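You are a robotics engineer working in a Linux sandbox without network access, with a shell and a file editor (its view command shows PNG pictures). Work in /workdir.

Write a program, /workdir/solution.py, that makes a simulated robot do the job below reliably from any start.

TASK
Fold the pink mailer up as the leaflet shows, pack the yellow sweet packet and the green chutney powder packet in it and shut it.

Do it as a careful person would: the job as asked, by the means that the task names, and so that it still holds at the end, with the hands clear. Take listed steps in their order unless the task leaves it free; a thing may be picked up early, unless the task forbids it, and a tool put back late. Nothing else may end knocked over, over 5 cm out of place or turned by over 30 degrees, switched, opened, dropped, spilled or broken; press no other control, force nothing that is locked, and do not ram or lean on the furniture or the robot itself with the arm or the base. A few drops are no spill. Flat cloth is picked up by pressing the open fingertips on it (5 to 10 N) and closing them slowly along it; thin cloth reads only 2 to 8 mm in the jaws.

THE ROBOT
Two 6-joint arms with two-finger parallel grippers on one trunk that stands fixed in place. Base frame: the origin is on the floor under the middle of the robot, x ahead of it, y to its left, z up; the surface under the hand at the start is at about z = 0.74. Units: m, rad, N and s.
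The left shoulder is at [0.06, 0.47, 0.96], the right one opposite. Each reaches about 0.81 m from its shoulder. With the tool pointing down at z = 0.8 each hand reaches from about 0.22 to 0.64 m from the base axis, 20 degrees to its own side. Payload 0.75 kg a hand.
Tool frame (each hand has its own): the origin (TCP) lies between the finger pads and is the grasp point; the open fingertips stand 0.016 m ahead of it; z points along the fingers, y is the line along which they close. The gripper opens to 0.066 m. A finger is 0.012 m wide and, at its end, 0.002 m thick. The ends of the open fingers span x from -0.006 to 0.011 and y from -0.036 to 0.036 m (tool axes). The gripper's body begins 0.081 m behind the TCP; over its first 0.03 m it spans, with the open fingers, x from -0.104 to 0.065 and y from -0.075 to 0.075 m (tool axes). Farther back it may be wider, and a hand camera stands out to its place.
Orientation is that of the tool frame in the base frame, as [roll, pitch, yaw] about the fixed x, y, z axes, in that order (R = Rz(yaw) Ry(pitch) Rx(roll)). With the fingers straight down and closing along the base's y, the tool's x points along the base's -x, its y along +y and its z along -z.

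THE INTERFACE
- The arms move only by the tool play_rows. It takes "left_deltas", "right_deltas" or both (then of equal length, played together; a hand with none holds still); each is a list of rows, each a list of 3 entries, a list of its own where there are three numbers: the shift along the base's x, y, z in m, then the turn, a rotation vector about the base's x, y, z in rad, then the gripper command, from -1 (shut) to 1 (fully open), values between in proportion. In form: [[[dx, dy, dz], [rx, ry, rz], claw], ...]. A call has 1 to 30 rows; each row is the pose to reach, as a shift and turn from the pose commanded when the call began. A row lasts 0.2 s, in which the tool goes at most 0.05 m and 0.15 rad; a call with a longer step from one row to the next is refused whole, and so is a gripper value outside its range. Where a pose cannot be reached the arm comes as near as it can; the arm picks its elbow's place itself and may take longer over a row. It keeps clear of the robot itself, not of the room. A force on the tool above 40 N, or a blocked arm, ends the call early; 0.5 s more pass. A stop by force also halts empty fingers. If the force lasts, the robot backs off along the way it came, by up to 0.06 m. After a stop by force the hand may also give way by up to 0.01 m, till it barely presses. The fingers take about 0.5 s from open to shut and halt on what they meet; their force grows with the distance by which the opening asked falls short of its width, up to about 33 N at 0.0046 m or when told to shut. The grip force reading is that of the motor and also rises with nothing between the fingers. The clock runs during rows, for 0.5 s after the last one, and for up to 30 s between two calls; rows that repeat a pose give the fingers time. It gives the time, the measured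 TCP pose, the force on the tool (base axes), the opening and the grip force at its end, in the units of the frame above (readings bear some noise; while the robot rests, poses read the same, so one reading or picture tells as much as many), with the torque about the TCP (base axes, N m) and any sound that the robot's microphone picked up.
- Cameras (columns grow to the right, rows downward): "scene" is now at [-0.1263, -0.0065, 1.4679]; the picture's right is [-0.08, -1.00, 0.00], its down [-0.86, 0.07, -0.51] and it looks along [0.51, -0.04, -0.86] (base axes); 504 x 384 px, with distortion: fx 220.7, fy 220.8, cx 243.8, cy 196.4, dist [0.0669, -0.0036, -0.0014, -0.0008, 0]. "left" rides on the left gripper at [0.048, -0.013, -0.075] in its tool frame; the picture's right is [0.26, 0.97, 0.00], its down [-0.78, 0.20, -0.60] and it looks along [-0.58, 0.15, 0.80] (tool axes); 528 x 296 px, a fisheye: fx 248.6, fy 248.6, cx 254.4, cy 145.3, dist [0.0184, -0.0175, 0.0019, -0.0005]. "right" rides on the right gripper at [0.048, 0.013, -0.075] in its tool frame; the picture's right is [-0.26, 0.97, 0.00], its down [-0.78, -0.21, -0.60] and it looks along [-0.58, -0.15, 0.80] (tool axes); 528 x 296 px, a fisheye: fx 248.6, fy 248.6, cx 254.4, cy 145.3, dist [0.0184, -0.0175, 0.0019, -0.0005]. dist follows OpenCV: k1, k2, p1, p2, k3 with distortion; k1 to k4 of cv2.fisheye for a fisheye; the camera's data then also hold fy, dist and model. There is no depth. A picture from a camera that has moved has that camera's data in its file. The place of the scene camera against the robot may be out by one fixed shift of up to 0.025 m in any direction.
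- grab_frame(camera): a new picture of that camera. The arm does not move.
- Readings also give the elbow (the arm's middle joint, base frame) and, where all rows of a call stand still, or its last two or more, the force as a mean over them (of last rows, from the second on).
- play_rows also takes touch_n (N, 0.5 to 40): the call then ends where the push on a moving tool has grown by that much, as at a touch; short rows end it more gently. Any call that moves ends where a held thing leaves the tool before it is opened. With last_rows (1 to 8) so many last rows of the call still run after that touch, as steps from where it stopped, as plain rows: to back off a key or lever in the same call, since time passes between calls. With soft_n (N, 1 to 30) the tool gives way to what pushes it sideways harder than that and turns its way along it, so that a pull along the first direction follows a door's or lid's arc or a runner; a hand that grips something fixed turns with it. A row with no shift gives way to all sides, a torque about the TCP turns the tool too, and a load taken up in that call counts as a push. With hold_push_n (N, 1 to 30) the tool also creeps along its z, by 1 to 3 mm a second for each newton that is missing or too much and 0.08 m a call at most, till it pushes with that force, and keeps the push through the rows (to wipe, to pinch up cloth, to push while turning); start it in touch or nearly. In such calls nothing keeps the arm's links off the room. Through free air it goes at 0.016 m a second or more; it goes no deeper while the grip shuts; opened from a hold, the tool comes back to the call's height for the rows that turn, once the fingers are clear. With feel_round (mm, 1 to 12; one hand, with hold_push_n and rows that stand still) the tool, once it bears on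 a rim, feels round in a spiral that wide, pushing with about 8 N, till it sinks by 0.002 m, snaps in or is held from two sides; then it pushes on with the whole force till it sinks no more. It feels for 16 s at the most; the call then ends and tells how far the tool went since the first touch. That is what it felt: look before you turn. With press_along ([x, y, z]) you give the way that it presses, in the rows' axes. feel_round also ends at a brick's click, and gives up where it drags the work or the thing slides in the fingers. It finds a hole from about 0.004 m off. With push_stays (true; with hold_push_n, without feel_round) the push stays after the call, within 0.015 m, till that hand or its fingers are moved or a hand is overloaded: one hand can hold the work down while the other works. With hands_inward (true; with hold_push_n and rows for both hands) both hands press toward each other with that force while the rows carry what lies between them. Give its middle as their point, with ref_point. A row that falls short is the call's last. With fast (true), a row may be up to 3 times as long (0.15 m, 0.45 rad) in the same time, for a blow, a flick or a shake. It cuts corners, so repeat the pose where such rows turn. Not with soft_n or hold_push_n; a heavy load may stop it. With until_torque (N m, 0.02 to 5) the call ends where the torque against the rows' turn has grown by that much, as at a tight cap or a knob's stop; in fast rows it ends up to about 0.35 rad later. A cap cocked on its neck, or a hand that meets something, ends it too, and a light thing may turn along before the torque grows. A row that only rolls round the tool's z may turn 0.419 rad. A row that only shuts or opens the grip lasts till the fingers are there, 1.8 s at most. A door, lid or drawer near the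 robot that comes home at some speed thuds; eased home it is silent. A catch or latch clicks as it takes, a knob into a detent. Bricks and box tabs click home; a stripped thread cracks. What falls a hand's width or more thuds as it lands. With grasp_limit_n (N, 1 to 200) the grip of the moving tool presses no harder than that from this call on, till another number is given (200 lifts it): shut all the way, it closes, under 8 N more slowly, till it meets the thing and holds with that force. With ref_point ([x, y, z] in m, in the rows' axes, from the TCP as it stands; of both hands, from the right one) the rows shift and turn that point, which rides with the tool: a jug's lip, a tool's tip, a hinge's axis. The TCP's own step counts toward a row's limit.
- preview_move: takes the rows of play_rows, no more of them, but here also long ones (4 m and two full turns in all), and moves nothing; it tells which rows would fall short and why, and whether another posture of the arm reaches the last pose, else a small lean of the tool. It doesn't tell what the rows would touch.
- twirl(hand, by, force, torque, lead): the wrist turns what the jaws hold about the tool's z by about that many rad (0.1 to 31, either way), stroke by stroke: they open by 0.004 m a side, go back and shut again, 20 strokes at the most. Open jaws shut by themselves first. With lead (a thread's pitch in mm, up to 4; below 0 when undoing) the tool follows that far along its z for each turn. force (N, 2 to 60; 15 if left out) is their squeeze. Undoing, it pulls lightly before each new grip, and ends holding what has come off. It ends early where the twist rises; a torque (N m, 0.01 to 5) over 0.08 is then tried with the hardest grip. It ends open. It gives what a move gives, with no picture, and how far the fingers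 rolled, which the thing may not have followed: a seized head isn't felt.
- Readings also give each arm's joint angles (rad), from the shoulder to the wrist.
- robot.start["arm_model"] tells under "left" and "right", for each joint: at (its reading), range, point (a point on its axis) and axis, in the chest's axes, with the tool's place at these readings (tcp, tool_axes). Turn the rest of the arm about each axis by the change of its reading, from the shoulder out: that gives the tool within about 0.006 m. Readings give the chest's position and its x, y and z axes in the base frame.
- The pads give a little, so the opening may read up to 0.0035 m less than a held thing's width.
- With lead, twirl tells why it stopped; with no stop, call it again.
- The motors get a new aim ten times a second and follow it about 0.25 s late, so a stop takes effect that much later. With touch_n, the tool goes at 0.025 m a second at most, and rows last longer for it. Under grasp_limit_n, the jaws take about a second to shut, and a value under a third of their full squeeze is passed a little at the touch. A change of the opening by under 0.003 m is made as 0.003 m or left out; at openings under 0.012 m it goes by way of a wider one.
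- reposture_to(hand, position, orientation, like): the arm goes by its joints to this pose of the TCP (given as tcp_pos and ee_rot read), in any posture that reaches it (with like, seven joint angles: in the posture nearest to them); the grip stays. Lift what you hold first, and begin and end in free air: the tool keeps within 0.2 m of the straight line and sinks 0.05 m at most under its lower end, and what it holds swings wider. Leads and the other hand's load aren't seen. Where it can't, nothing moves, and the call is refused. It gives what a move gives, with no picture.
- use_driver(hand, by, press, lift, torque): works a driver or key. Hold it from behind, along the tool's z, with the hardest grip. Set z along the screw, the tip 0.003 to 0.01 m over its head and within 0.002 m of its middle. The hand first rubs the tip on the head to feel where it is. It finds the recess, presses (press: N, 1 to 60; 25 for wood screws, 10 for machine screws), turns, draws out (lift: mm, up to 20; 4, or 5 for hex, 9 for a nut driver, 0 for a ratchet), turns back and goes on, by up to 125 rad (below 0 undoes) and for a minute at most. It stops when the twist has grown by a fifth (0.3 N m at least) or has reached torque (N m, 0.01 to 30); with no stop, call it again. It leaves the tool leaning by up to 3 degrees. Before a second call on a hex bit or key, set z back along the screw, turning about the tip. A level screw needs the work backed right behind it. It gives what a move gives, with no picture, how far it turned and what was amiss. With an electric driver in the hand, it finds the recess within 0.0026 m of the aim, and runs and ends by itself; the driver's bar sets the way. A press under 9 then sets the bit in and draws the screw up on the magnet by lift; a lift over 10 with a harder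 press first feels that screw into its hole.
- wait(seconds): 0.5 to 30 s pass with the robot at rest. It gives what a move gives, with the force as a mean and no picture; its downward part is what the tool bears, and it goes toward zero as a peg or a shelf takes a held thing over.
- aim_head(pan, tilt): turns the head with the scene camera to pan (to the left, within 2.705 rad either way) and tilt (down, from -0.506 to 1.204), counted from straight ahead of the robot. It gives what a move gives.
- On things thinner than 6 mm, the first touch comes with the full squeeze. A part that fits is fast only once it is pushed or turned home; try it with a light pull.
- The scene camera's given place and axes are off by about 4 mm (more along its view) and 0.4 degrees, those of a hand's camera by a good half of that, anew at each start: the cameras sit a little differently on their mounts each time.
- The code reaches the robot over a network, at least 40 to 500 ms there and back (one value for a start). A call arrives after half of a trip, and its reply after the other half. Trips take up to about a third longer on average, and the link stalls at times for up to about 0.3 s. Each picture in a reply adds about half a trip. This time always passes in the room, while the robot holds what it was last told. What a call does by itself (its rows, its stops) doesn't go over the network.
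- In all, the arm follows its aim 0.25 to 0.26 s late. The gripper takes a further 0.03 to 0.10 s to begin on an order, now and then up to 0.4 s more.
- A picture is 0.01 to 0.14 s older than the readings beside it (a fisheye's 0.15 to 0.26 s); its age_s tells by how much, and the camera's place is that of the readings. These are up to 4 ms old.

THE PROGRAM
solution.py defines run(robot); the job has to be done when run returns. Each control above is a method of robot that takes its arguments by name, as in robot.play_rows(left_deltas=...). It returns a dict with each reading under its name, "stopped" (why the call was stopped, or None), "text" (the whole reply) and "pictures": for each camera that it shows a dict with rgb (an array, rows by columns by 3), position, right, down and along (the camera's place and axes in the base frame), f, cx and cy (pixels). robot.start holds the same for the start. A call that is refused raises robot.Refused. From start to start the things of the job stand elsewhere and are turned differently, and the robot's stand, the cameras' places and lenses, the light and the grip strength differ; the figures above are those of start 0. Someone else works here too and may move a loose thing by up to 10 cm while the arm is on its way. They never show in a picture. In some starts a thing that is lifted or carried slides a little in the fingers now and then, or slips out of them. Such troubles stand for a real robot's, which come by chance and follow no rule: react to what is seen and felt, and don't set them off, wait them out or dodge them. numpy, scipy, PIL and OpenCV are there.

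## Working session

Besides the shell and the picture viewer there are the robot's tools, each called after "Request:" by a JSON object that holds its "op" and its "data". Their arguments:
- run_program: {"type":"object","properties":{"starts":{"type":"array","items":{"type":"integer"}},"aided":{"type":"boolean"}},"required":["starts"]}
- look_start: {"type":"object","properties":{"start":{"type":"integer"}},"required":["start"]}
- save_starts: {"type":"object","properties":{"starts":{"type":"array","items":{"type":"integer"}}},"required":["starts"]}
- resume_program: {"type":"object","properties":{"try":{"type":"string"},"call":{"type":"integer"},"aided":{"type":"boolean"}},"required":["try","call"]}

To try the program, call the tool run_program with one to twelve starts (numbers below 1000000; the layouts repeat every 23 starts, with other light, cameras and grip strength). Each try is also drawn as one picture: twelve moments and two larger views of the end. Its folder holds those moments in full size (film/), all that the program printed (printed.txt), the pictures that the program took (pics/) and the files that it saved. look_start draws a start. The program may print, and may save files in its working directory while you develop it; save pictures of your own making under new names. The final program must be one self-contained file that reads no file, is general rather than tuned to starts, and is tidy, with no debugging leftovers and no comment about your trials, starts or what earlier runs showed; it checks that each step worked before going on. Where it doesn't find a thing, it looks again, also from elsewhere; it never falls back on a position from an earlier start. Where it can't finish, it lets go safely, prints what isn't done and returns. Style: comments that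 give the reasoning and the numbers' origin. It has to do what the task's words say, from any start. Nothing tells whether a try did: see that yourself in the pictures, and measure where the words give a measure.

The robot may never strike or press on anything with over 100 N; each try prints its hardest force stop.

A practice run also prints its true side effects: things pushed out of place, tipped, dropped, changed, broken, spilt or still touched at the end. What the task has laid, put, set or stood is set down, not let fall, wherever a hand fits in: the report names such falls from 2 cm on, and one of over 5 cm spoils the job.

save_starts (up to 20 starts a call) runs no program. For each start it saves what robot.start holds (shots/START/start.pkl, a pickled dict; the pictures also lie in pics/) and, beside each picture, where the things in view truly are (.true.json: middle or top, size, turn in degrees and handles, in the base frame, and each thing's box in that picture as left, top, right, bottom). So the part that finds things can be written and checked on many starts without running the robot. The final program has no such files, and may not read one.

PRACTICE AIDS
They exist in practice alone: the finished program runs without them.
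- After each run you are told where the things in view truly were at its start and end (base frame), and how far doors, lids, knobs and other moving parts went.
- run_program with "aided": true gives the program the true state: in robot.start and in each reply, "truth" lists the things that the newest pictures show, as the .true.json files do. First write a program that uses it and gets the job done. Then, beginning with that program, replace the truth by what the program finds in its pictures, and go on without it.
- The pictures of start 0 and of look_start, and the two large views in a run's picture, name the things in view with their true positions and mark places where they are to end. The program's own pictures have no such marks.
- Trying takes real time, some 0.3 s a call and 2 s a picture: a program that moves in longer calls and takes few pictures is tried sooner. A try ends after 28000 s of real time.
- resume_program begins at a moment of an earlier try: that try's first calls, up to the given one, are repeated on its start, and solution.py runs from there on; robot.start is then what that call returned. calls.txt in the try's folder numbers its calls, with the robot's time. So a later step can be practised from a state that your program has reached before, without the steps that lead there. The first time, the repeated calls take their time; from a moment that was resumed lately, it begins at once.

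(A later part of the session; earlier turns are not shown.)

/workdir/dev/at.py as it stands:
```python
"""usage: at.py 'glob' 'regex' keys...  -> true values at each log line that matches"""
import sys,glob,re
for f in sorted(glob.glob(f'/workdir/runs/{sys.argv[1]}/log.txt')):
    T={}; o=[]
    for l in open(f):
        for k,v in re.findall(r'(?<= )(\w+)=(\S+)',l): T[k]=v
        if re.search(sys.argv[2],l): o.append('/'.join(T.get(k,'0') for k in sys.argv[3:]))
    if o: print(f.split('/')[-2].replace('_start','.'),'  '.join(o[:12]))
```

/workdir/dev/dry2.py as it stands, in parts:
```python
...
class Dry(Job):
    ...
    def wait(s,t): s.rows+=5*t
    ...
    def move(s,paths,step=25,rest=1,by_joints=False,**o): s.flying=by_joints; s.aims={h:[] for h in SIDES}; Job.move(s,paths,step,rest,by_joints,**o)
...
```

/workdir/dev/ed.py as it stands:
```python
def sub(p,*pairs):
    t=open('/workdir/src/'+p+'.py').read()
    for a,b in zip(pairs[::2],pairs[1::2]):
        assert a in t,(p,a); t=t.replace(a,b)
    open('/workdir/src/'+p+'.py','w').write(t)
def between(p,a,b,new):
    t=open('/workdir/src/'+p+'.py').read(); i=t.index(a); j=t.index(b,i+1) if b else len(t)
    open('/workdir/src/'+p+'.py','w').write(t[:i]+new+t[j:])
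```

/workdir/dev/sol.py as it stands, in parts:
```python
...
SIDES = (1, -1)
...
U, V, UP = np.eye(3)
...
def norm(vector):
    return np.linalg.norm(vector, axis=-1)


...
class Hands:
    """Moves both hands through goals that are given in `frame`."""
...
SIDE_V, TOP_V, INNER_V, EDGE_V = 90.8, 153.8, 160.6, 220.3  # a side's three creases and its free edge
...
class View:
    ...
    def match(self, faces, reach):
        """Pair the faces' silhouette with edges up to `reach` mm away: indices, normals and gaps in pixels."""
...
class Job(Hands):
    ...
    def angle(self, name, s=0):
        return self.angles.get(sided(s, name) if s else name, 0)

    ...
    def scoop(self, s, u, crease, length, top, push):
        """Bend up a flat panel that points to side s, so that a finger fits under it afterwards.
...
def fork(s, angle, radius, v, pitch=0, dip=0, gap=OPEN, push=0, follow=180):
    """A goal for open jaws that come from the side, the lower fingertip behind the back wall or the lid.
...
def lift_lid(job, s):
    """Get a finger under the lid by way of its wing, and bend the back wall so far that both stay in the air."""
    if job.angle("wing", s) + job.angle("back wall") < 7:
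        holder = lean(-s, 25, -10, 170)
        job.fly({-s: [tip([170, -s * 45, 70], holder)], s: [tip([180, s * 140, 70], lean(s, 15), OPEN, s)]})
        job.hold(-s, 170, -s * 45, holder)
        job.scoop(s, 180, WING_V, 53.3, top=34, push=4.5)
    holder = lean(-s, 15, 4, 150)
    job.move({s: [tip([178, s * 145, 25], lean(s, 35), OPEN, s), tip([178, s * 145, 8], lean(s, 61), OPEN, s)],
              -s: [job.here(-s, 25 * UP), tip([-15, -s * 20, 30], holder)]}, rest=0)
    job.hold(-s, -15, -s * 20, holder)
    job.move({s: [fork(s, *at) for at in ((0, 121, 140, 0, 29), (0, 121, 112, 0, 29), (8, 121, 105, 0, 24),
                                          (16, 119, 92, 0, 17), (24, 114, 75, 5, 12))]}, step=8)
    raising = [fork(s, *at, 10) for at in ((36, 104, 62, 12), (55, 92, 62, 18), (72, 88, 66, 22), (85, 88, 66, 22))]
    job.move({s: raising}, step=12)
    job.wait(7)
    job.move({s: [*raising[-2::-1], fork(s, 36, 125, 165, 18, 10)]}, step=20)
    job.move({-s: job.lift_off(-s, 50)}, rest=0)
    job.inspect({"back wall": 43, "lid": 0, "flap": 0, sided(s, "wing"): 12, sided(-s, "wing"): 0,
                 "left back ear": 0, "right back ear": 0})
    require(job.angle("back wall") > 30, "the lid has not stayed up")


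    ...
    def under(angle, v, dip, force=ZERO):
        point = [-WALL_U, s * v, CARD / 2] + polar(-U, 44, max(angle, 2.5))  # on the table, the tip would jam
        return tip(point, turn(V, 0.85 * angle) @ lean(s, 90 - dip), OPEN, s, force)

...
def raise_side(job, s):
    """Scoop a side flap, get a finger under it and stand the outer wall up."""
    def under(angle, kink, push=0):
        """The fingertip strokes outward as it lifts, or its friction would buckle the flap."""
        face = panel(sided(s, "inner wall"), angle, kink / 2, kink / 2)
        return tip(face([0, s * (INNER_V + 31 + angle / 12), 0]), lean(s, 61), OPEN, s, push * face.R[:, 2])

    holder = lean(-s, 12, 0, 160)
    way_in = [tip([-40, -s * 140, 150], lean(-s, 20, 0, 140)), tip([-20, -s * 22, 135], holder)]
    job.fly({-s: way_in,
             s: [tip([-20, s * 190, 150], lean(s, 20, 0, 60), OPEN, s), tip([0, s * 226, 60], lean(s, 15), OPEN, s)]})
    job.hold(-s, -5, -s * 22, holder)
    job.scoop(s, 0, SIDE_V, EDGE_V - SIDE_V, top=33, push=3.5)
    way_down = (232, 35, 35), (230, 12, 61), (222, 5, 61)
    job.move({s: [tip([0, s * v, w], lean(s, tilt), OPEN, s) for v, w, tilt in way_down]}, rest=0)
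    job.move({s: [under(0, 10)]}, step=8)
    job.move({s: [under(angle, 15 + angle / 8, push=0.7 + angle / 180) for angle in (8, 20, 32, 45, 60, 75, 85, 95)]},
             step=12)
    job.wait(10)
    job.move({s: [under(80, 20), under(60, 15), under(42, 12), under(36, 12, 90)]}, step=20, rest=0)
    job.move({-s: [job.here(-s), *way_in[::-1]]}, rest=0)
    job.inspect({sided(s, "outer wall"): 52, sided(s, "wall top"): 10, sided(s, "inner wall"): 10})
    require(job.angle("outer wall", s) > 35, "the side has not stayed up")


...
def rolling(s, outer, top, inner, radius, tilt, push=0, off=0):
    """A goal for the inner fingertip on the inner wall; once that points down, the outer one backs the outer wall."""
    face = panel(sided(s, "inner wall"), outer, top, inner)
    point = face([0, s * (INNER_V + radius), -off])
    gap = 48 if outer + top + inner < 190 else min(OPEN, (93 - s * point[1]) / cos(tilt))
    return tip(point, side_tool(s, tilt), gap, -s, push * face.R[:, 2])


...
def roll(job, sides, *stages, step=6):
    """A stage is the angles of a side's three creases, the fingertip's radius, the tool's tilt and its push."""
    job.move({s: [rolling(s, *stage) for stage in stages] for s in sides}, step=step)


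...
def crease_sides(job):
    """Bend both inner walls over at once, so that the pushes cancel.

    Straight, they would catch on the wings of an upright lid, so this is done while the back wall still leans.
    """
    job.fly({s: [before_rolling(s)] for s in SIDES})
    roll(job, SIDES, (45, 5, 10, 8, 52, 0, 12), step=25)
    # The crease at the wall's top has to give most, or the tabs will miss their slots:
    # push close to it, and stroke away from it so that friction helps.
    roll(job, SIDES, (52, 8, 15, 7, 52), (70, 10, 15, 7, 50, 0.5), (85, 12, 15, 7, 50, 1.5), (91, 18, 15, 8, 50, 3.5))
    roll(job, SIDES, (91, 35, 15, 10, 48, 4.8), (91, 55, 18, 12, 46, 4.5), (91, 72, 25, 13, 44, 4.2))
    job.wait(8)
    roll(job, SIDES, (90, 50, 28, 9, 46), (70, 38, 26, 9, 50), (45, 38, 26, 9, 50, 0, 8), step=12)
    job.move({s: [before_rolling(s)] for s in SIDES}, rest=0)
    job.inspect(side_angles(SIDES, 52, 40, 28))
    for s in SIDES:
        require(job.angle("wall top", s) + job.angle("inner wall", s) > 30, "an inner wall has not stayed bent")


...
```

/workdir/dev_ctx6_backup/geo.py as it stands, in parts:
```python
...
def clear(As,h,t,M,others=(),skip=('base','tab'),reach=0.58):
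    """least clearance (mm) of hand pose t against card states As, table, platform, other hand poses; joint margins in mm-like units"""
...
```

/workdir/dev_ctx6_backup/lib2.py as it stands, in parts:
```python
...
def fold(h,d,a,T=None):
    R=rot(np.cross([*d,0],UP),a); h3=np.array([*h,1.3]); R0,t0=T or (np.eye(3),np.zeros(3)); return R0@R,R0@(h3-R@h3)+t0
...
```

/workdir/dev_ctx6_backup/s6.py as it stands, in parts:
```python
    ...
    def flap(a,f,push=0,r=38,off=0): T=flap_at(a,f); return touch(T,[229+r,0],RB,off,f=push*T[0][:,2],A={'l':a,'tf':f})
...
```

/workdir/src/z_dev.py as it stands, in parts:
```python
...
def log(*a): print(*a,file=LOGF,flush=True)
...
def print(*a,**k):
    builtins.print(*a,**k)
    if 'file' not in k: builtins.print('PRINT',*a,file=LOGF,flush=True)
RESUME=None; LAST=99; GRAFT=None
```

```bash
cd /workdir && cat > dev/sides.py <<'E'
import glob,re,sys
for f in sorted(glob.glob(f'runs/{sys.argv[1]}/log.txt')):
    T={};step=None;o=[]
    for l in open(f):
        m=re.match(r'== (\d+) (.*) @',l)
        if m: step=m[2]
        for k,v in re.findall(r'(?<= )(\w+)=(\S+)',l): T[k]=v
        if step and step.startswith('raise the'):
            c='r' if 'right' in step else 'l'
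            m=re.match(r'\d+ (scoop:19|raise_side:1[46])',l)
            if m: o.append(('S' if 'scoop' in m[1] else '')+'/'.join(T.get(c+k,'0') for k in('ow','wt','iw')))
    if o: print(f.split('/')[1].replace('_start','.'),' '.join(o)[:170])
E
python3 dev/sides.py '078*'; grep -A14 '== 10' runs/078_start51/log.txt | cut -c1-130 | tail -10; grep -A9 '== 10' runs/078_start62/log.txt | cut -c1-130 | tail -5;  grep -A9 '== 10' runs/078_start46/log.txt | cut -c1-130 | tail -5; grep -B3 -A1 'is caught' runs/078_start44/log.txt | cut -c1-170
```

```text
078.44 S20/20/13 4/6/0 90/22/12 S0/3/-2 0/3/-2 90/25/12
078.46 S23/14/13 5/0/0 90/22/13 S0/2/-2 0/2/-2 0/2/-2 S22/17/13 4/4/0 90/22/12
078.49 S24/14/13 6/0/0 90/22/13 S0/4/-2 0/4/-2 90/25/12
078.51 S19/20/14 3/5/0 90/23/12 S0/3/-2 0/3/-2 0/2/-2 S23/17/16 6/7/7 90/20/17
078.53 S24/14/13 6/0/0 90/21/13 S0/4/-2 0/4/-2 90/24/12
078.58 S24/14/13 6/0/0 90/21/13 S0/4/-2 0/4/-2 90/24/12
078.62 S20/18/14 4/4/0 90/21/12 S1/0/0 1/0/0 0/0/0 S21/11/21 4/0/8 90/14/23
078.72 S22/18/13 5/4/0 90/24/13 S0/4/-2 0/4/-2 90/25/12
078.9 S24/14/13 6/0/0 90/22/13 S24/13/12 6/0/0 90/20/13
265 scoop:8 L(1,194,22) e(1,1,-0) F2 g66 R(-6,-22,2) e(-2,0,-0) F20 g0 
266 scoop:10 L(0,194,9) e(0,0,3) F12 g66 R(-6,-22,2) e(-2,0,-0) F20 g0 
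267 scoop:16 L(0,195,7) e(0,1,1) F11 g53 R(-6,-22,2) e(-2,0,-0) F23 g0 
268 scoop:19 L(-6,161,78) e(-6,-12,1) F2 g52 R(-6,-22,2) e(-2,0,-0) F25 g0 lwt=3 liw=-2
269 scoop:22 L(0,185,62) e(0,-1,-0) F0 g52 R(-6,-22,2) e(-2,0,-0) F20 g0 
270 raise_side:14 L(2,208,33) e(2,2,-1) F3 g64 R(-6,-22,2) e(-2,0,-0) F20 g0 
271 raise_side:15 L(11,200,31) e(11,24,-4) F21 g64 R(-4,-27,2) e(0,-5,-0) F26 g0 row=49 lwt=2 M=(389,-4,-0)
272 raise_side:16 L(-3,46,132) e(-3,-1,-1) F3 g64 R(-4,-28,2) e(1,-6,-0) F23 g0 M=(389,-5,-1)
273 wait 10 M=(390,-5,-1)
274 raise_side:19 L(-216,15,231) e(-216,-140,134) F2 g64 R(-3,-27,2) e(1,-6,-0) F24 g0 
264 scoop:8 L(2,193,23) e(2,0,0) F2 g66 R(-6,-21,3) e(-1,1,1) F20 g0 
265 scoop:10 L(1,193,10) e(1,-1,4) F14 g66 R(-6,-21,3) e(-1,1,1) F19 g0 
266 scoop:16 L(1,194,8) e(1,1,2) F7 g55 R(-6,-20,3) e(-1,2,1) F23 g0 
267 scoop:19 L(-6,161,79) e(-6,-11,2) F3 g54 R(-6,-20,3) e(-1,2,1) F21 g0 low=1
268 scoop:22 L(2,183,62) e(2,-1,-1) F2 g54 R(-6,-21,3) e(-1,1,1) F20 g0 
287 scoop:8 L(1,193,22) e(1,0,-1) F1 g66 R(-6,-21,3) e(-1,1,1) F20 g0 
288 scoop:10 L(-1,193,9) e(-1,0,3) F12 g66 R(-6,-21,3) e(-1,1,1) F20 g0 
289 scoop:16 L(-1,194,7) e(-1,1,1) F13 g53 R(-6,-21,3) e(-1,1,1) F29 g0 
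290 scoop:19 L(-7,161,78) e(-7,-11,1) F2 g53 R(-6,-21,3) e(-1,1,1) F27 g0 lwt=2 liw=-2
291 scoop:22 L(-1,185,62) e(-1,0,-0) F3 g53 R(-6,-21,3) e(-1,1,1) F23 g0 
355 tip_over:10 L(-2,163,35) e(-2,0,-2) F4 g49 R(0,-163,37) e(0,0,-1) F3 g48 
356 tip_over:11 L(-1,98,50) e(-1,4,-3) F12 g49 R(1,-96,50) e(1,-2,-3) F8 g48 row=90 rbe=90 rwt=75 lwt=81 low=90 riw=6 M=(397,-8,1)
357 tip_over:12 L(7,87,55) e(7,5,7) F22 g29 R(7,-87,50) e(7,-5,2) F10 g28 rwt=100 lwt=99 riw=13 lbe=91 M=(404,-11,-0)
PRINT Trying to roll the sides in: an inner wall is caught.
358 relax:5 L(7,87,56) e(0,-1,2) F4 g28 R(7,-86,51) e(0,1,1) F2 g27 rwt=98 lwt=90 riw=10
```

```bash
cd /workdir && python3 - <<'E'
import glob,re
for f in sorted(glob.glob('runs/0[67]*/log.txt')):
    T={};o=[];step=None
    for l in open(f):
        m=re.match(r'== (\d+) (.*) @',l)
        if m: step=m[2]
        for k,v in re.findall(r'(?<= )(\w+)=(\S+)',l): T[k]=v
        if step=='lift the lid':
            if re.match(r'\d+ scoop:22',l): o.append('w'+T.get('lw','0'))
            m=re.match(r'\d+ lift_lid:(1[14]) L\S+ (e\S+) (F\d+)',l)
            if m: o.append(m[2]+m[3]+' '+'/'.join(T.get(k,'0') for k in('bw','l','lw')))
    if o: print(f.split('/')[1].replace('_start','.'),' | '.join(o[:3]))
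E
python3 - <<'E'
import sys; sys.path.insert(0,'/workdir/dev')
from sol import *
for at in ((0, 121, 140, 0, 29), (0, 121, 112, 0, 29), (8, 121, 105, 0, 24),(16, 119, 92, 0, 17), (24, 114, 75, 5, 12),(36, 104, 62, 12,10), (55, 92, 62, 18,10)):
    g=fork(1,*at); P=g.pose
    print(at,'tip',P([0,33,16]).round(),'axis',P.R[:,2].round(2),'low',min(P([x,y,z])[2] for x,y,z in[(-25,75,-81),(20,75,-81),(-29,57,-40),(29,57,-40),(-114,25,-97),(64,25,-74)]).round())
E
```

```text
066.47 w14 | e(11,13,-5)F5 14/7/26 | e(9,4,3)F5 79/6/15
066.49 w12 | e(9,11,-3)F5 16/8/19 | e(8,3,3)F5 80/5/14
066.50 w13 | e(10,13,-4)F6 15/8/24 | e(9,4,3)F4 79/6/15
066.52 w12 | e(9,13,-4)F5 15/8/22 | e(9,3,3)F4 79/6/14
066.54 w16 | e(11,12,-5)F5 14/7/28 | e(9,5,2)F5 79/6/18
066.58 w11 | e(8,9,-4)F4 16/8/16 | e(8,2,2)F5 80/5/13
066.59 w11 | e(9,11,-5)F6 15/8/19 | e(8,3,4)F5 80/6/13
066.61 w14 | e(9,11,-5)F5 16/8/23 | e(8,3,3)F5 80/5/15
066.62 w13 | e(10,10,-4)F6 16/8/20 | e(9,2,4)F5 80/6/15
066.63 w15 | e(12,15,-6)F6 13/7/29 | e(11,6,3)F5 78/6/16
066.64 w12 | e(9,11,-4)F5 16/8/20 | e(7,4,3)F5 80/5/14
071.44 w11 | e(8,10,-5)F5 15/8/17 | e(9,3,2)F5 78/6/13
071.45 w15 | e(9,13,-4)F6 15/7/27 | e(10,4,2)F5 79/6/16
071.46 w13 | e(9,9,-5)F4 16/7/20 | e(8,2,2)F5 81/5/14
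071.48 w13 | e(11,12,-4)F5 15/8/23 | e(8,3,3)F5 79/6/15
071.51 w14 | e(10,12,-4)F5 15/8/24 | e(8,5,2)F5 80/6/16
071.52 w12 | e(9,12,-5)F5 15/8/20 | e(9,4,3)F6 79/6/14
071.53 w16 | e(10,11,-5)F4 15/8/24 | e(8,3,3)F6 80/5/17
071.55 w15 | e(12,14,-6)F6 13/7/29 | e(9,4,3)F5 80/6/16
071.56 w13 | e(9,13,-4)F6 15/8/25 | e(9,3,2)F5 80/6/14
071.62 w13 | e(9,12,-4)F4 15/8/21 | e(8,4,4)F6 80/6/14
075.67 w13 | e(9,10,-4)F4 16/8/20 | e(8,3,2)F6 79/6/14
075.72 w10 | e(9,10,-5)F4 16/8/16 | e(9,5,2)F6 79/6/12
078.44 w12 | e(8,10,-5)F5 15/8/19 | e(9,2,2)F4 79/6/13
078.46 w11 | e(8,8,-4)F4 17/7/17 | e(8,1,3)F5 81/5/13
078.49 w12 | e(9,11,-4)F4 16/8/18 | e(8,3,3)F6 80/5/14
078.5 w18 | e(13,17,-5)F6 10/5/49 | e(0,0,-0)F3 0/5/46
078.51 w15 | e(10,13,-3)F4 15/8/25 | e(8,4,3)F5 80/6/16
078.53 w16 | e(10,12,-5)F6 15/8/26 | e(9,3,3)F6 80/6/17
078.58 w12 | e(8,10,-3)F3 16/8/18 | e(7,3,3)F4 81/5/14
078.62 w12 | e(9,11,-4)F5 16/8/19 | e(9,3,4)F4 79/6/14
078.72 w9 | e(9,10,-4)F4 16/8/15 | e(8,5,2)F6 79/6/12
078.9 w14 | e(8,10,-4)F3 17/8/23 | e(7,3,3)F5 81/5/15
(0, 121, 140, 0, 29) tip [178. 140.   4.] axis [ 0.   -0.87 -0.48] low 10.0
(0, 121, 112, 0, 29) tip [178. 112.   4.] axis [ 0.   -0.87 -0.48] low 10.0
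(8, 121, 105, 0, 24) tip [177. 105.  17.] axis [ 0.06 -0.91 -0.4 ] low 14.0
(16, 119, 92, 0, 17) tip [171.  92.  33.] axis [ 0.08 -0.96 -0.28] low 16.0
(24, 114, 75, 5, 12) tip [161.  75.  46.] axis [ 0.   -0.97 -0.22] low 23.0
(36, 104, 62, 12, 10) tip [141.  62.  61.] axis [-0.07 -0.96 -0.26] low 41.0
(55, 92, 62, 18, 10) tip [110.  62.  76.] axis [-0.04 -0.94 -0.35] low 60.0
```

```bash
cd /workdir && python3 - <<'E'
import sys; sys.path.insert(0,'dev')
from ed import *
sub('i_body','''    job.scoop(s, 0, SIDE_V, EDGE_V - SIDE_V, top=33, push=3.5)
''','''    job.scoop(s, 0, 157, EDGE_V - 157, top=56, push=3.5)
''','''    def under(angle, kink, push=0):
        """The fingertip strokes outward as it lifts, or its friction would buckle the flap."""
''','''    def under(angle, kink, radius=22, push=0):
        """Farther out, the fingertip would fold the inner wall instead and slide off its edge."""
''','INNER_V + 31 + angle / 12','INNER_V + radius','[under(0, 10)]','[under(0, 14)]','push=0.7 + angle / 180','push=0.8 + angle / 150')
between('i_body','''    roll(job, SIDES, (45, 5, 10, 8, 52''','''    job.wait(8)''','''    roll(job, SIDES, (45, 5, 10, 18, 50, 0, 12), step=25)
    # The crease at the wall's top has to give most, or the tabs will miss their slots: push close to it.
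    roll(job, SIDES, (52, 8, 15, 19, 50), (70, 10, 15, 17, 50, 0.5), (85, 12, 15, 14, 50, 1), (91, 18, 15, 12, 50, 2))
    roll(job, SIDES, (91, 35, 15, 12, 48, 4), (91, 55, 18, 12, 46, 4.2), (91, 72, 25, 12, 44, 4.2))
''')
sub('i_body','''    if job.angle("wing", s) + job.angle("back wall") < 7:
''','''    def wedging(angle, v, pitch, dip, push):
        return fork(s, angle, 121 - angle / 4, v, pitch, dip)._replace(force=push * (0.4 * UP - s * V))

    if job.angle("wing", s) + job.angle("back wall") < 7:
''')
between('i_body','''    job.move({s: [fork(s, *at) for at in ((0, 121, 140''','''    raising =''','''    # The fingertip has to get to the wing's crease before it lifts, or only the wing would fold.
    stages = ((0, 140, 0, 29, 0), (0, 112, 0, 29, 0.5), (0, 88, 0, 29, 2), (8, 80, 0, 24, 2.8), (16, 72, 0, 17, 2.5),
              (24, 66, 5, 12, 1.5))
    job.move({s: [wedging(*stage) for stage in stages]}, step=8)
''')
E
cat > src/zz.py <<'E'
LAST=3; RESUME=['078']
_mv=Hands.move
def _split(job,paths,**k):
    if sys._getframe(1).f_code.co_name=='lift_lid' and len(paths)==1 and len(list(paths.values())[0])==6:
        (s,p),=paths.items()
        for g in p: _mv(job,{s:[g]},**{**k,'rest':0})
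    else: _mv(job,paths,**k)
Hands.move=_split
E
./mk2 z_dev zz; python3 dev/dry2.py "[(330,0,0)]" 3 3 2>&1 | tail
```

```text
(no output)
```

Request:
{"op": "resume_program", "data": {"try": "078_start5", "call": 86, "aided": true}}

```text
start 5: the program ran to its end; ended at 176 s after 28 calls; force stops 0; side effects: none; picture: runs/079_start5/film.png
truly, at the start (base frame, m): pink mailer middle [0.316, 0.008, 0.741], turned -90.0 degrees; yellow sweet packet middle [0.488, 0.173, 0.751], turned 1.0 degrees; pink mailer inside top [0.32, 0.008, 0.743], turned -90.0 degrees; green chutney powder packet middle [0.511, -0.198, 0.749], turned 23.0 degrees; pink mailer right inner wall middle [0.316, -0.183, 0.741], turned to 0.0 degrees (shut 90.0, open 0.0); pink mailer right wall top middle [0.316, -0.149, 0.741], turned to 0.0 degrees (shut 90.0, open 0.0); pink mailer right back ear middle [0.403, -0.104, 0.741], turned to 0.0 degrees (shut 90.0, open 0.0); pink mailer right outer wall middle [0.316, -0.114, 0.741], turned to -0.0 degrees (shut 90.0, open 0.0); pink mailer right lid wing middle [0.491, -0.095, 0.741], turned to 0.0 degrees (shut 90.0, open 0.0); pink mailer right front ear middle [0.229, -0.104, 0.741], turned to -0.0 degrees (shut 90.0, open 0.0); pink mailer back wall middle [0.404, 0.008, 0.741], turned to -0.0 degrees (shut 90.0, open 0.0); pink mailer lid middle [0.491, 0.008, 0.741], turned to -0.0 degrees (shut 90.0, open 0.0); pink mailer left front ear middle [0.23, 0.121, 0.741], turned to -0.0 degrees (shut 90.0, open 0.0); pink mailer left outer wall middle [0.316, 0.131, 0.741], turned to -0.0 degrees (shut 90.0, open 0.0); pink mailer left wall top middle [0.316, 0.166, 0.741], turned to 0.0 degrees (shut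 90.0, open 0.0); pink mailer front wall middle [0.228, 0.008, 0.741], turned to 0.0 degrees (shut 90.0, open 0.0)
truly, at the end (base frame, m): pink mailer middle [0.324, -0.001, 0.741], turned -91.0 degrees; yellow sweet packet middle [0.593, 0.256, 0.751], turned 0.0 degrees; pink mailer inside top [0.328, -0.001, 0.743], turned -91.0 degrees; green chutney powder packet middle [0.59, -0.323, 0.749], turned 1.0 degrees; pink mailer left inner wall middle [0.329, 0.191, 0.742], turned to -0.0 degrees (shut 90.0, open 0.0); pink mailer right inner wall middle [0.32, -0.192, 0.742], turned to -0.0 degrees (shut 90.0, open 0.0); pink mailer left wall top middle [0.328, 0.157, 0.742], turned to 0.4 degrees (shut 90.0, open 0.0); pink mailer right wall top middle [0.321, -0.158, 0.742], turned to 0.2 degrees (shut 90.0, open 0.0); pink mailer right outer wall middle [0.322, -0.123, 0.742], turned to 0.0 degrees (shut 90.0, open 0.0); pink mailer left outer wall middle [0.327, 0.122, 0.742], turned to 0.0 degrees (shut 90.0, open 0.0); pink mailer left back ear middle [0.406, 0.11, 0.761], turned to 0.0 degrees (shut 90.0, open 0.0); pink mailer right back ear middle [0.401, -0.115, 0.761], turned to 0.0 degrees (shut 90.0, open 0.0); pink mailer right front ear middle [0.235, -0.111, 0.742], turned to 0.0 degrees (shut 90.0, open 0.0); pink mailer left lid wing middle [0.47, 0.098, 0.822], turned to 13.5 degrees (shut 90.0, open 0.0); pink mailer left front ear middle [0.24, 0.114, 0.742], turned to 0.0 degrees (shut 90.0, open 0.0); pink mailer right lid wing middle [0.469, -0.107, 0.818], turned to 0.1 degrees (shut 90.0, open 0.0)
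truly, parts that move: pink mailer right inner wall turns from 90 (shut) to 0 (open) degrees: 0 at the start, 0 to 0 on the way, -0 at the end; pink mailer right wall top turns from 90 (shut) to 0 (open) degrees: 0 at the start, 0 to 0.2 on the way, 0.2 at the end; pink mailer right back ear turns from 90 (shut) to 0 (open) degrees: 0 at the start, 0 to 0 on the way, 0 at the end; pink mailer right outer wall turns from 90 (shut) to 0 (open) degrees: -0 at the start, -0 to -0 on the way, 0 at the end; pink mailer right lid wing turns from 90 (shut) to 0 (open) degrees: 0 at the start, 0 to 0.1 on the way, 0.1 at the end; pink mailer right front ear turns from 90 (shut) to 0 (open) degrees: -0 at the start, -0 to -0 on the way, 0 at the end; pink mailer back wall turns from 90 (shut) to 0 (open) degrees: -0 at the start, -0 to 80.1 on the way, 40 at the end; pink mailer lid turns from 90 (shut) to 0 (open) degrees: -0 at the start, -0 to 5.5 on the way, 0.8 at the end
paused at 4 114
```

```bash
cd /workdir && cut -c1-150 runs/079*/log.txt | sed -n 9,34p
```

```text
93 _split:4 L(181,108,8) e(1,1,2) F7 g51 R(169,-42,3) e(-2,1,1) F23 g0 
94 _split:4 L(181,100,36) e(1,2,1) F10 g51 R(169,-42,2) e(-2,2,0) F23 g0 lw=32
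95 _split:4 L(179,106,30) e(-1,0,-1) F6 g50 R(169,-42,3) e(-2,2,1) F18 g0 lw=12
96 _split:4 L(177,129,36) e(-1,0,-1) F1 g66 R(-17,-20,31) e(-2,0,1) F4 g0 M=(325,1,-1)
97 _split:4 R(-16,-19,19) e(-1,1,5) F1 g0 
98 _split:4 R(-16,-21,4) e(-1,-1,2) F21 g0 
99 LOOK (326.0,0.1,-1.1) err(0.5,-1.1,-0.3)  mis 0/4018 0.1s 
100 _split:3 L(177,125,33) e(-1,1,1) F3 g66 R(-12,-18,4) e(-1,-1,2) F22 g0 
101 _split:3 L(178,97,34) e(1,1,2) F4 g66 R(-12,-18,4) e(-1,-1,2) F23 g0 lw=15
102 _split:3 L(172,68,35) e(-6,-4,2) F5 g66 R(-12,-18,4) e(-1,-1,2) F25 g0 bw=3 lw=22
103 _split:3 L(164,61,45) e(-7,-6,-2) F6 g66 R(-12,-18,4) e(-1,-1,2) F27 g0 bw=8 l=2 lw=18
104 _split:3 L(155,58,61) e(-5,-4,-2) F7 g66 R(-12,-18,4) e(-1,-1,2) F28 g0 bw=15 l=5 lw=14
105 _split:3 L(145,57,73) e(-4,-2,-4) F3 g66 R(-12,-18,4) e(-1,-1,2) F24 g0 bw=22 l=6
106 _split:4 L(41,64,94) e(8,4,2) F5 g66 R(-12,-18,4) e(-1,-1,2) F25 g0 bw=80 l=5
107 wait 7 
108 _split:4 L(141,159,99) e(1,0,-1) F2 g66 R(-12,-18,4) e(-1,0,2) F23 g0 bw=40 l=1
109 _split:4 R(-12,-16,52) e(-1,1,0) F2 g0 M=(326,0,-1)
110 _split:4 L(-10,215,151) e(0,0,1) F2 g66 R(-11,-213,151) e(-1,2,1) F4 g66 
114 LOOK (326.0,0.1,-1.0) err(0.5,-0.2,-0.2) bw40 l1 f-0 lw13 rw0 lbe-0 rbe0 mis 23/25159 23/27205 151/5515 1.6s 
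== 4 move the blank into reach @114 t=175
PRINT paused at 4 114
```

```bash
cd /workdir && sed -i "1s/.*/LAST=3; GRAFT=('078_start5',3,109); TRIES=2/" src/zz.py && ./mk2 z_dev zz
```

```text
(no output)
```

Request:
{"op": "resume_program", "data": {"try": "078_start5", "call": 109, "aided": true}}

```text
start 5: the program ran to its end; ended at 218 s after 27 calls; force stops 0; side effects: none; picture: runs/080_start5/film.png
truly, at the start (base frame, m): pink mailer middle [0.316, 0.008, 0.741], turned -90.0 degrees; yellow sweet packet middle [0.488, 0.173, 0.751], turned 1.0 degrees; pink mailer inside top [0.32, 0.008, 0.743], turned -90.0 degrees; green chutney powder packet middle [0.511, -0.198, 0.749], turned 23.0 degrees; pink mailer right inner wall middle [0.316, -0.183, 0.741], turned to 0.0 degrees (shut 90.0, open 0.0); pink mailer right wall top middle [0.316, -0.149, 0.741], turned to 0.0 degrees (shut 90.0, open 0.0); pink mailer right back ear middle [0.403, -0.104, 0.741], turned to 0.0 degrees (shut 90.0, open 0.0); pink mailer right outer wall middle [0.316, -0.114, 0.741], turned to -0.0 degrees (shut 90.0, open 0.0); pink mailer right lid wing middle [0.491, -0.095, 0.741], turned to 0.0 degrees (shut 90.0, open 0.0); pink mailer right front ear middle [0.229, -0.104, 0.741], turned to -0.0 degrees (shut 90.0, open 0.0); pink mailer back wall middle [0.404, 0.008, 0.741], turned to -0.0 degrees (shut 90.0, open 0.0); pink mailer lid middle [0.491, 0.008, 0.741], turned to -0.0 degrees (shut 90.0, open 0.0); pink mailer left front ear middle [0.23, 0.121, 0.741], turned to -0.0 degrees (shut 90.0, open 0.0); pink mailer left outer wall middle [0.316, 0.131, 0.741], turned to -0.0 degrees (shut 90.0, open 0.0); pink mailer left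 wall top middle [0.316, 0.166, 0.741], turned to 0.0 degrees (shut 90.0, open 0.0); pink mailer front wall middle [0.228, 0.008, 0.741], turned to 0.0 degrees (shut 90.0, open 0.0)
truly, at the end (base frame, m): pink mailer middle [0.329, 0.001, 0.741], turned -94.0 degrees; yellow sweet packet middle [0.593, 0.256, 0.751], turned 0.0 degrees; pink mailer inside top [0.333, 0.0, 0.743], turned -94.0 degrees; green chutney powder packet middle [0.59, -0.323, 0.749], turned 1.0 degrees; pink mailer left inner wall middle [0.342, 0.192, 0.742], turned to -0.0 degrees (shut 90.0, open 0.0); pink mailer right inner wall middle [0.316, -0.191, 0.742], turned to -0.0 degrees (shut 90.0, open 0.0); pink mailer left wall top middle [0.339, 0.158, 0.742], turned to 0.4 degrees (shut 90.0, open 0.0); pink mailer right wall top middle [0.318, -0.156, 0.742], turned to 0.2 degrees (shut 90.0, open 0.0); pink mailer left outer wall middle [0.337, 0.123, 0.742], turned to 0.0 degrees (shut 90.0, open 0.0); pink mailer right outer wall middle [0.32, -0.122, 0.742], turned to 0.0 degrees (shut 90.0, open 0.0); pink mailer right back ear middle [0.402, -0.117, 0.759], turned to 0.0 degrees (shut 90.0, open 0.0); pink mailer left front ear middle [0.25, 0.119, 0.742], turned to 0.0 degrees (shut 90.0, open 0.0); pink mailer left back ear middle [0.417, 0.107, 0.759], turned to 0.0 degrees (shut 90.0, open 0.0); pink mailer right front ear middle [0.235, -0.106, 0.742], turned to 0.0 degrees (shut 90.0, open 0.0); pink mailer right lid wing middle [0.474, -0.112, 0.811], turned to 0.1 degrees (shut 90.0, open 0.0); pink mailer left lid wing middle [0.477, 0.086, 0.824], turned to 46.2 degrees (shut 90.0, open 0.0)
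truly, parts that move: pink mailer right inner wall turns from 90 (shut) to 0 (open) degrees: 0 at the start, 0 to 0 on the way, -0 at the end; pink mailer right wall top turns from 90 (shut) to 0 (open) degrees: 0 at the start, 0 to 0.2 on the way, 0.2 at the end; pink mailer right back ear turns from 90 (shut) to 0 (open) degrees: 0 at the start, 0 to 0 on the way, 0 at the end; pink mailer right outer wall turns from 90 (shut) to 0 (open) degrees: -0 at the start, -0 to -0 on the way, 0 at the end; pink mailer right lid wing turns from 90 (shut) to 0 (open) degrees: 0 at the start, 0 to 0.1 on the way, 0.1 at the end; pink mailer right front ear turns from 90 (shut) to 0 (open) degrees: -0 at the start, -0 to -0 on the way, 0 at the end; pink mailer back wall turns from 90 (shut) to 0 (open) degrees: -0 at the start, -0 to 74.5 on the way, 35.6 at the end; pink mailer lid turns from 90 (shut) to 0 (open) degrees: -0 at the start, -0 to 7.1 on the way, 6.2 at the end
paused at 4 136
```

```bash
cd /workdir && cut -c1-150 runs/080*/log.txt | sed -n 4,26p
```

```text
117 LOOK (326.7,2.7,-1.2) err(-0.8,-0.6,0.1) lw48 mis 26/24500 25/27534 0/4670 1.7s 
== 3 lift the lid @117 t=178
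118 _split:4 L(178,129,37) e(0,0,0) F1 g66 R(-15,-21,31) e(0,-1,1) F3 g0 
119 _split:4 R(-13,-19,17) e(2,1,3) F2 g0 
120 _split:4 R(-14,-20,4) e(1,0,2) F22 g0 
121 LOOK (327.5,2.6,-1.3) err(0.0,-0.6,0.0) lw45 mis 0/4034 0.1s 
122 _split:3 L(178,129,31) e(0,5,-1) F7 g66 R(-15,-20,4) e(1,0,2) F22 g0 
123 _split:3 L(176,93,34) e(-1,-3,2) F5 g66 R(-15,-20,4) e(1,0,2) F23 g0 
124 _split:3 L(173,68,34) e(-5,-4,1) F6 g66 R(-15,-20,4) e(1,0,2) F24 g0 lw=47
125 _split:3 L(168,65,46) e(-2,-1,0) F7 g66 R(-15,-20,4) e(1,0,2) F27 g0 bw=7 l=2
126 _split:3 L(163,65,61) e(2,2,-2) F9 g66 R(-14,-21,4) e(1,-1,2) F28 g0 bw=13 l=5 lw=46 M=(328,2,-2)
127 _split:3 L(156,66,73) e(7,7,-3) F4 g66 R(-14,-21,4) e(2,-1,2) F27 g0 bw=19 l=7 M=(329,2,-2)
128 _split:4 L(51,69,97) e(18,9,5) F6 g66 R(-14,-21,4) e(2,-1,2) F24 g0 bw=74
129 wait 7 l=6
130 _split:4 L(140,160,98) e(1,1,-2) F2 g66 R(-14,-22,4) e(2,-2,2) F24 g0 bw=36 M=(329,1,-4)
131 _split:4 R(-14,-20,50) e(1,0,-2) F2 g0 M=(330,2,-4)
132 _split:4 L(-8,214,149) e(2,-1,-1) F3 g66 R(-10,-214,150) e(0,1,-0) F4 g66 
136 LOOK (330.2,1.5,-3.7) err(-0.3,-0.8,-0.1) lw46 bw35 l1/6 f-1 rw1 lbe0 rbe0 mis 24/25236 24/27157 160/5437 1.8s 
== 4 move the blank into reach @136 t=217
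PRINT paused at 4 136
```

```bash
cd /workdir && cat > dev/spread.py <<'E'
import glob,re,sys,collections,numpy as np
D=collections.OrderedDict()
for g in sys.argv[1:]:
  for f in sorted(glob.glob(f'/workdir/runs/{g}/log.txt')):
    T={};step=None;cnt=collections.Counter();bad=False
    for l in open(f):
        m=re.match(r'== (\d+) ',l)
        if m: step=int(m[1]); cnt.clear(); bad=False
        if l.startswith('PRINT Trying'): bad=True
        ch=dict(re.findall(r'(?<= )([a-z]+)=(-?\d+)',l)); T.update(ch)
        m=re.match(r'\d+ (\w+):(\d+)',l)
        if not m or bad or step is None or step<3 or step in(4,13,14) or m[1] in('settle','relax','drag','inspect','hold','park','pick','let_go','grip'): continue
        cnt[m[1]]+=1; d=D.setdefault((step,m[1],cnt[m[1]]),dict(T=[],ch=set(),e=[],F=[],line=m[2]))
        d['T'].append(dict(T)); d['ch']|=set(ch)-{'tilt'}
        d['e'].append(max(np.linalg.norm(eval(e)) for e in re.findall(r' e(\(\S+\))',l))); d['F'].append(max(map(int,re.findall(r' F(\d+)',l))))
for k,d in D.items():
    r={c:[int(t.get(c,0)) for t in d['T']] for c in d['ch']}
    w=[f'{c} {min(v)}/{np.median(v):.0f}/{max(v)}' for c,v in r.items() if max(v)-min(v)>12]
    if len(d['e'])>3 and (w or max(d['e'])>9 or max(d['F'])>31): print(*k,':'+d['line'],'n',len(d['e']),'e%.0f/%.0f'%(np.median(d['e']),max(d['e'])),'F',max(d['F']),'; '.join(w))
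E
python3 dev/spread.py '071*' '075*' '073*' '078*' | grep -v '^\(9\|10\|11\|12\) '
```

```text
3 scoop 4 :19 n 22 e2/10 F 23 lw 28/34/43
3 lift_lid 3 :11 n 22 e15/22 F 29 lw 15/20/49
3 lift_lid 4 :14 n 22 e10/11 F 28 lw 12/14/46; bw 0/80/81
3 lift_lid 5 :16 n 22 e3/4 F 27 lw 11/14/46; bw 0/40/41
3 lift_lid 6 :17 n 22 e2/4 F 3 bw 0/40/41
5 scoop 3 :16 n 21 e2/4 F 32 
5 fold_front_wall 6 :20 n 21 e6/10 F 22 lfe -30/-25/-17; rfe -31/-26/-17
5 fold_front_wall 7 :23 n 21 e5/8 F 19 lfe -38/-27/-22; rfe -38/-27/-22
6 fold_back_wall 2 :12 n 21 e13/16 F 32 
6 fold_back_wall 3 :13 n 21 e13/15 F 31 
6 fold_back_wall 4 :15 n 21 e14/15 F 31 
6 fold_back_wall 5 :16 n 21 e14/15 F 31 
6 fold_back_wall 6 :17 n 21 e14/15 F 31 
6 fold_back_wall 7 :18 n 21 e14/15 F 32 
6 fold_back_wall 8 :21 n 21 e14/16 F 31 
8 fold_ears 1 :4 n 22 e2/3 F 5 rfe -38/-28/-22
8 fold_ears 2 :22 n 22 e2/5 F 21 fw 72/88/92
16 tuck_flap 14 :37 n 9 e8/12 F 7 
16 tuck_flap 15 :39 n 9 e4/10 F 8 
8 right_front_wall 1 :8 n 12 e2/9 F 25 
8 right_front_wall 2 :10 n 12 e2/10 F 22 
```

```bash
cd /workdir && grep -A16 '== 6' runs/078_start49/log.txt | cut -c1-150; grep -h 'right_front_wall:8' runs/078*/log.txt runs/075*/log.txt | cut -c1-120 | awk '{print $3,$4,$5,$7,$8,$9}' | tr '\n' ';'; echo; python3 dev/at.py '071*' 'tuck_flap:(2[6-9]|3[0-9])' l f
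```

```text
== 6 fold the back wall @158 t=297
159 fold_back_wall:9 L(142,172,75) e(0,2,0) F3 g55 R(-1,-141,40) e(-1,1,0) F3 g0 
160 hold:2 R(-1,-142,14) e(-1,0,0) F3 g0 
161 hold:3 R(12,-139,9) e(12,3,7) F30 g0 
162 LOOK (387.0,-0.4,1.6) err(-0.2,-0.0,0.3) bw34 l3/-0 f-1 lw11 rw1 lbe1 rbe1 fw89 rfe-27 lfe-30 mis 43/4591 0.1s 
163 fold_back_wall:12 L(38,74,61) e(7,2,3) F6 g55 R(12,-139,9) e(12,3,7) F30 g0 bw=83
164 fold_back_wall:13 L(-6,71,43) e(0,-1,-0) F5 g56 R(12,-139,9) e(12,3,7) F30 g0 lw=9 M=(387,0,2)
165 wait 3 lbe=-1 rbe=-1 lw=7 l=-1 M=(386,0,2)
166 fold_back_wall:15 L(77,166,92) e(1,1,-1) F4 g53 R(13,-139,9) e(12,3,7) F30 g0 bw=74 lw=10
167 fold_back_wall:16 L(87,70,47) e(-2,-2,0) F6 g0 R(13,-139,9) e(12,3,7) F30 g0 
168 fold_back_wall:17 L(18,67,45) e(-1,-5,5) F8 g0 R(13,-139,9) e(12,3,7) F31 g0 lbe=-2 rbe=-3 bw=137 lw=12 l=0
169 fold_back_wall:18 L(16,67,42) e(5,-5,11) F9 g0 R(13,-139,9) e(12,3,7) F30 g0 lbe=-7 rbe=-7 bw=141
170 settle:14 L(14,67,39) e(3,-5,9) F18 g0 R(13,-139,9) e(12,3,7) F29 g0 lbe=-13 rbe=-13 bw=144
171 settle:14 L(12,67,37) e(1,-5,7) F20 g0 R(13,-139,9) e(12,3,7) F31 g0 lbe=-21 rbe=-21 bw=146
172 settle:14 L(11,67,36) e(1,-5,5) F18 g0 R(13,-139,9) e(12,3,7) F31 g0 lbe=-27 rbe=-27 bw=148
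173 settle:14 L(11,67,35) e(0,-5,4) F19 g0 R(13,-139,9) e(12,3,7) F30 g0 lbe=-30 rbe=-30 bw=149
174 wait 11 lbe=-51 rbe=-53 bw=154 lw=11
L(-15,20,3) e(-2,0,1) F25 R(-83,-70,52) e(0,0,1) F3;L(-11,20,2) e(2,0,-0) F18 R(-81,-71,50) e(2,-1,-1) F4;L(-14,20,3) e(0,0,1) F20 R(-86,-69,50) e(-3,1,-0) F3;L(-14,19,2) e(0,-1,0) F20 R(-85,-71,50) e(-2,-1,-0) F3;L(-12,20,2) e(1,-1,0) F20 R(-86,-71,51) e(-3,-1,0) F3;L(-13,19,3) e(0,0,1) F20 R(-84,-70,49) e(-1,0,-1) F3;L(-10,21,2) e(2,1,0) F21 R(-80,-78,50) e(4,-8,-0) F14;L(-13,19,3) e(1,-1,1) F22 R(-85,-71,50) e(-2,-1,-0) F4;L(-12,23,1) e(1,3,-1) F23 R(-78,-78,49) e(5,-8,-1) F19;L(-14,20,3) e(-1,0,1) F20 R(-85,-70,51) e(-1,0,0) F3;L(-14,21,3) e(-1,1,1) F21 R(-86,-71,50) e(-2,-1,0) F2;
071.45 37/60  37/61  36/61  36/63  47/94  50/125  59/119  65/114  68/104  91/88
071.46 38/60  38/61  38/61  38/63  48/91  50/121  62/116  67/112  68/105  91/88
071.48 37/62  37/62  37/62  36/64  48/93  50/122  62/116  68/111  69/104  91/88
071.51 39/59  38/60  38/61  37/62  46/93  50/121  62/116  67/111  69/104  91/88
071.52 39/61  38/62  38/62  38/64  47/90  51/119  62/116  66/111  68/104  91/88
071.53 39/57  39/59  38/59  38/60  49/92  50/120  61/117  66/112  69/104  91/88
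071.55 36/62  36/62  36/62  36/63  46/94  50/122  60/118  65/113  69/104  91/88
071.56 38/59  38/60  37/61  37/62  48/94  51/122  60/118  66/112  67/105  91/88
071.62 38/60  38/60  38/60  38/61  49/89  50/118  61/118  66/113  67/105  91/88
```

```bash
cd /workdir && grep -l 'right_front_wall:8.*-8,' runs/07[58]*/log.txt | while read f; do echo $f; grep -B1 -A6 'right_front_wall:8' $f | cut -c1-140; done; python3 dev/at.py '07[58]*' 'right_front_wall:8' fw M | tr '\n' ';'
```

```text
runs/078_start62/log.txt
213 fold_ear:20 L(-11,20,3) e(2,0,1) F20 g0 R(0,-171,59) e(0,-1,-1) F3 g0 
214 right_front_wall:8 L(-10,21,2) e(2,1,0) F21 g0 R(-80,-78,50) e(4,-8,-0) F14 g0 fw=77 M=(384,6,2)
215 right_front_wall:10 L(-11,21,2) e(2,1,0) F22 g0 R(-67,-78,51) e(2,-8,-4) F7 g0 fw=90
216 settle:14 L(-11,21,2) e(2,1,0) F20 g0 R(-70,-66,57) e(0,4,2) F2 g0 fw=89
217 settle:14 L(-11,21,2) e(2,1,0) F19 g0 R(-68,-67,57) e(1,3,2) F2 g0 
218 settle:14 L(-11,21,2) e(2,1,0) F20 g0 R(-69,-70,56) e(1,0,1) F2 g0 
219 right_front_wall:10 L(-11,21,2) e(2,1,0) F19 g0 R(-65,-71,56) e(0,-1,0) F3 g0 fw=90
220 right_front_wall:12 L(-11,21,2) e(2,1,0) F21 g0 R(-82,-151,54) e(0,-1,1) F4 g0 fw=89
runs/078_start9/log.txt
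253 fold_ear:20 L(-12,21,1) e(1,2,-1) F20 g0 R(0,-170,59) e(0,0,-1) F4 g0 
254 right_front_wall:8 L(-12,23,1) e(1,3,-1) F23 g0 R(-78,-78,49) e(5,-8,-1) F19 g0 fw=78 M=(385,10,-0)
255 right_front_wall:10 L(-12,23,1) e(1,3,-1) F22 g0 R(-64,-77,50) e(5,-7,-5) F10 g0 fw=92
256 settle:14 L(-12,23,1) e(1,4,-1) F24 g0 R(-65,-76,50) e(4,-6,-5) F10 g0 M=(385,11,-1)
257 settle:14 L(-13,24,1) e(0,5,-1) F25 g0 R(-68,-76,50) e(2,-6,-5) F12 g0 M=(384,11,-1)
258 settle:14 L(-13,24,2) e(0,5,-0) F26 g0 R(-67,-75,50) e(2,-5,-5) F13 g0 M=(384,12,-1)
259 settle:14 L(-13,24,2) e(0,5,-0) F25 g0 R(-68,-74,51) e(2,-4,-4) F14 g0 
260 right_front_wall:10 L(-12,25,2) e(0,5,-0) F27 g0 R(-67,-74,51) e(-2,-4,-5) F14 g0 
075.67 73/(387,2,1);075.72 71/(388,1,1);078.44 74/(388,-1,1);078.46 74/(390,4,1);078.49 77/(387,0,2);078.51 72/(384,2,1);078.53 76/(389,-8,1);078.58 74/(387,4,1);078.62 77/(384,6,2);078.72 74/(388,3,1);078.9 78/(385,10,-0);
```

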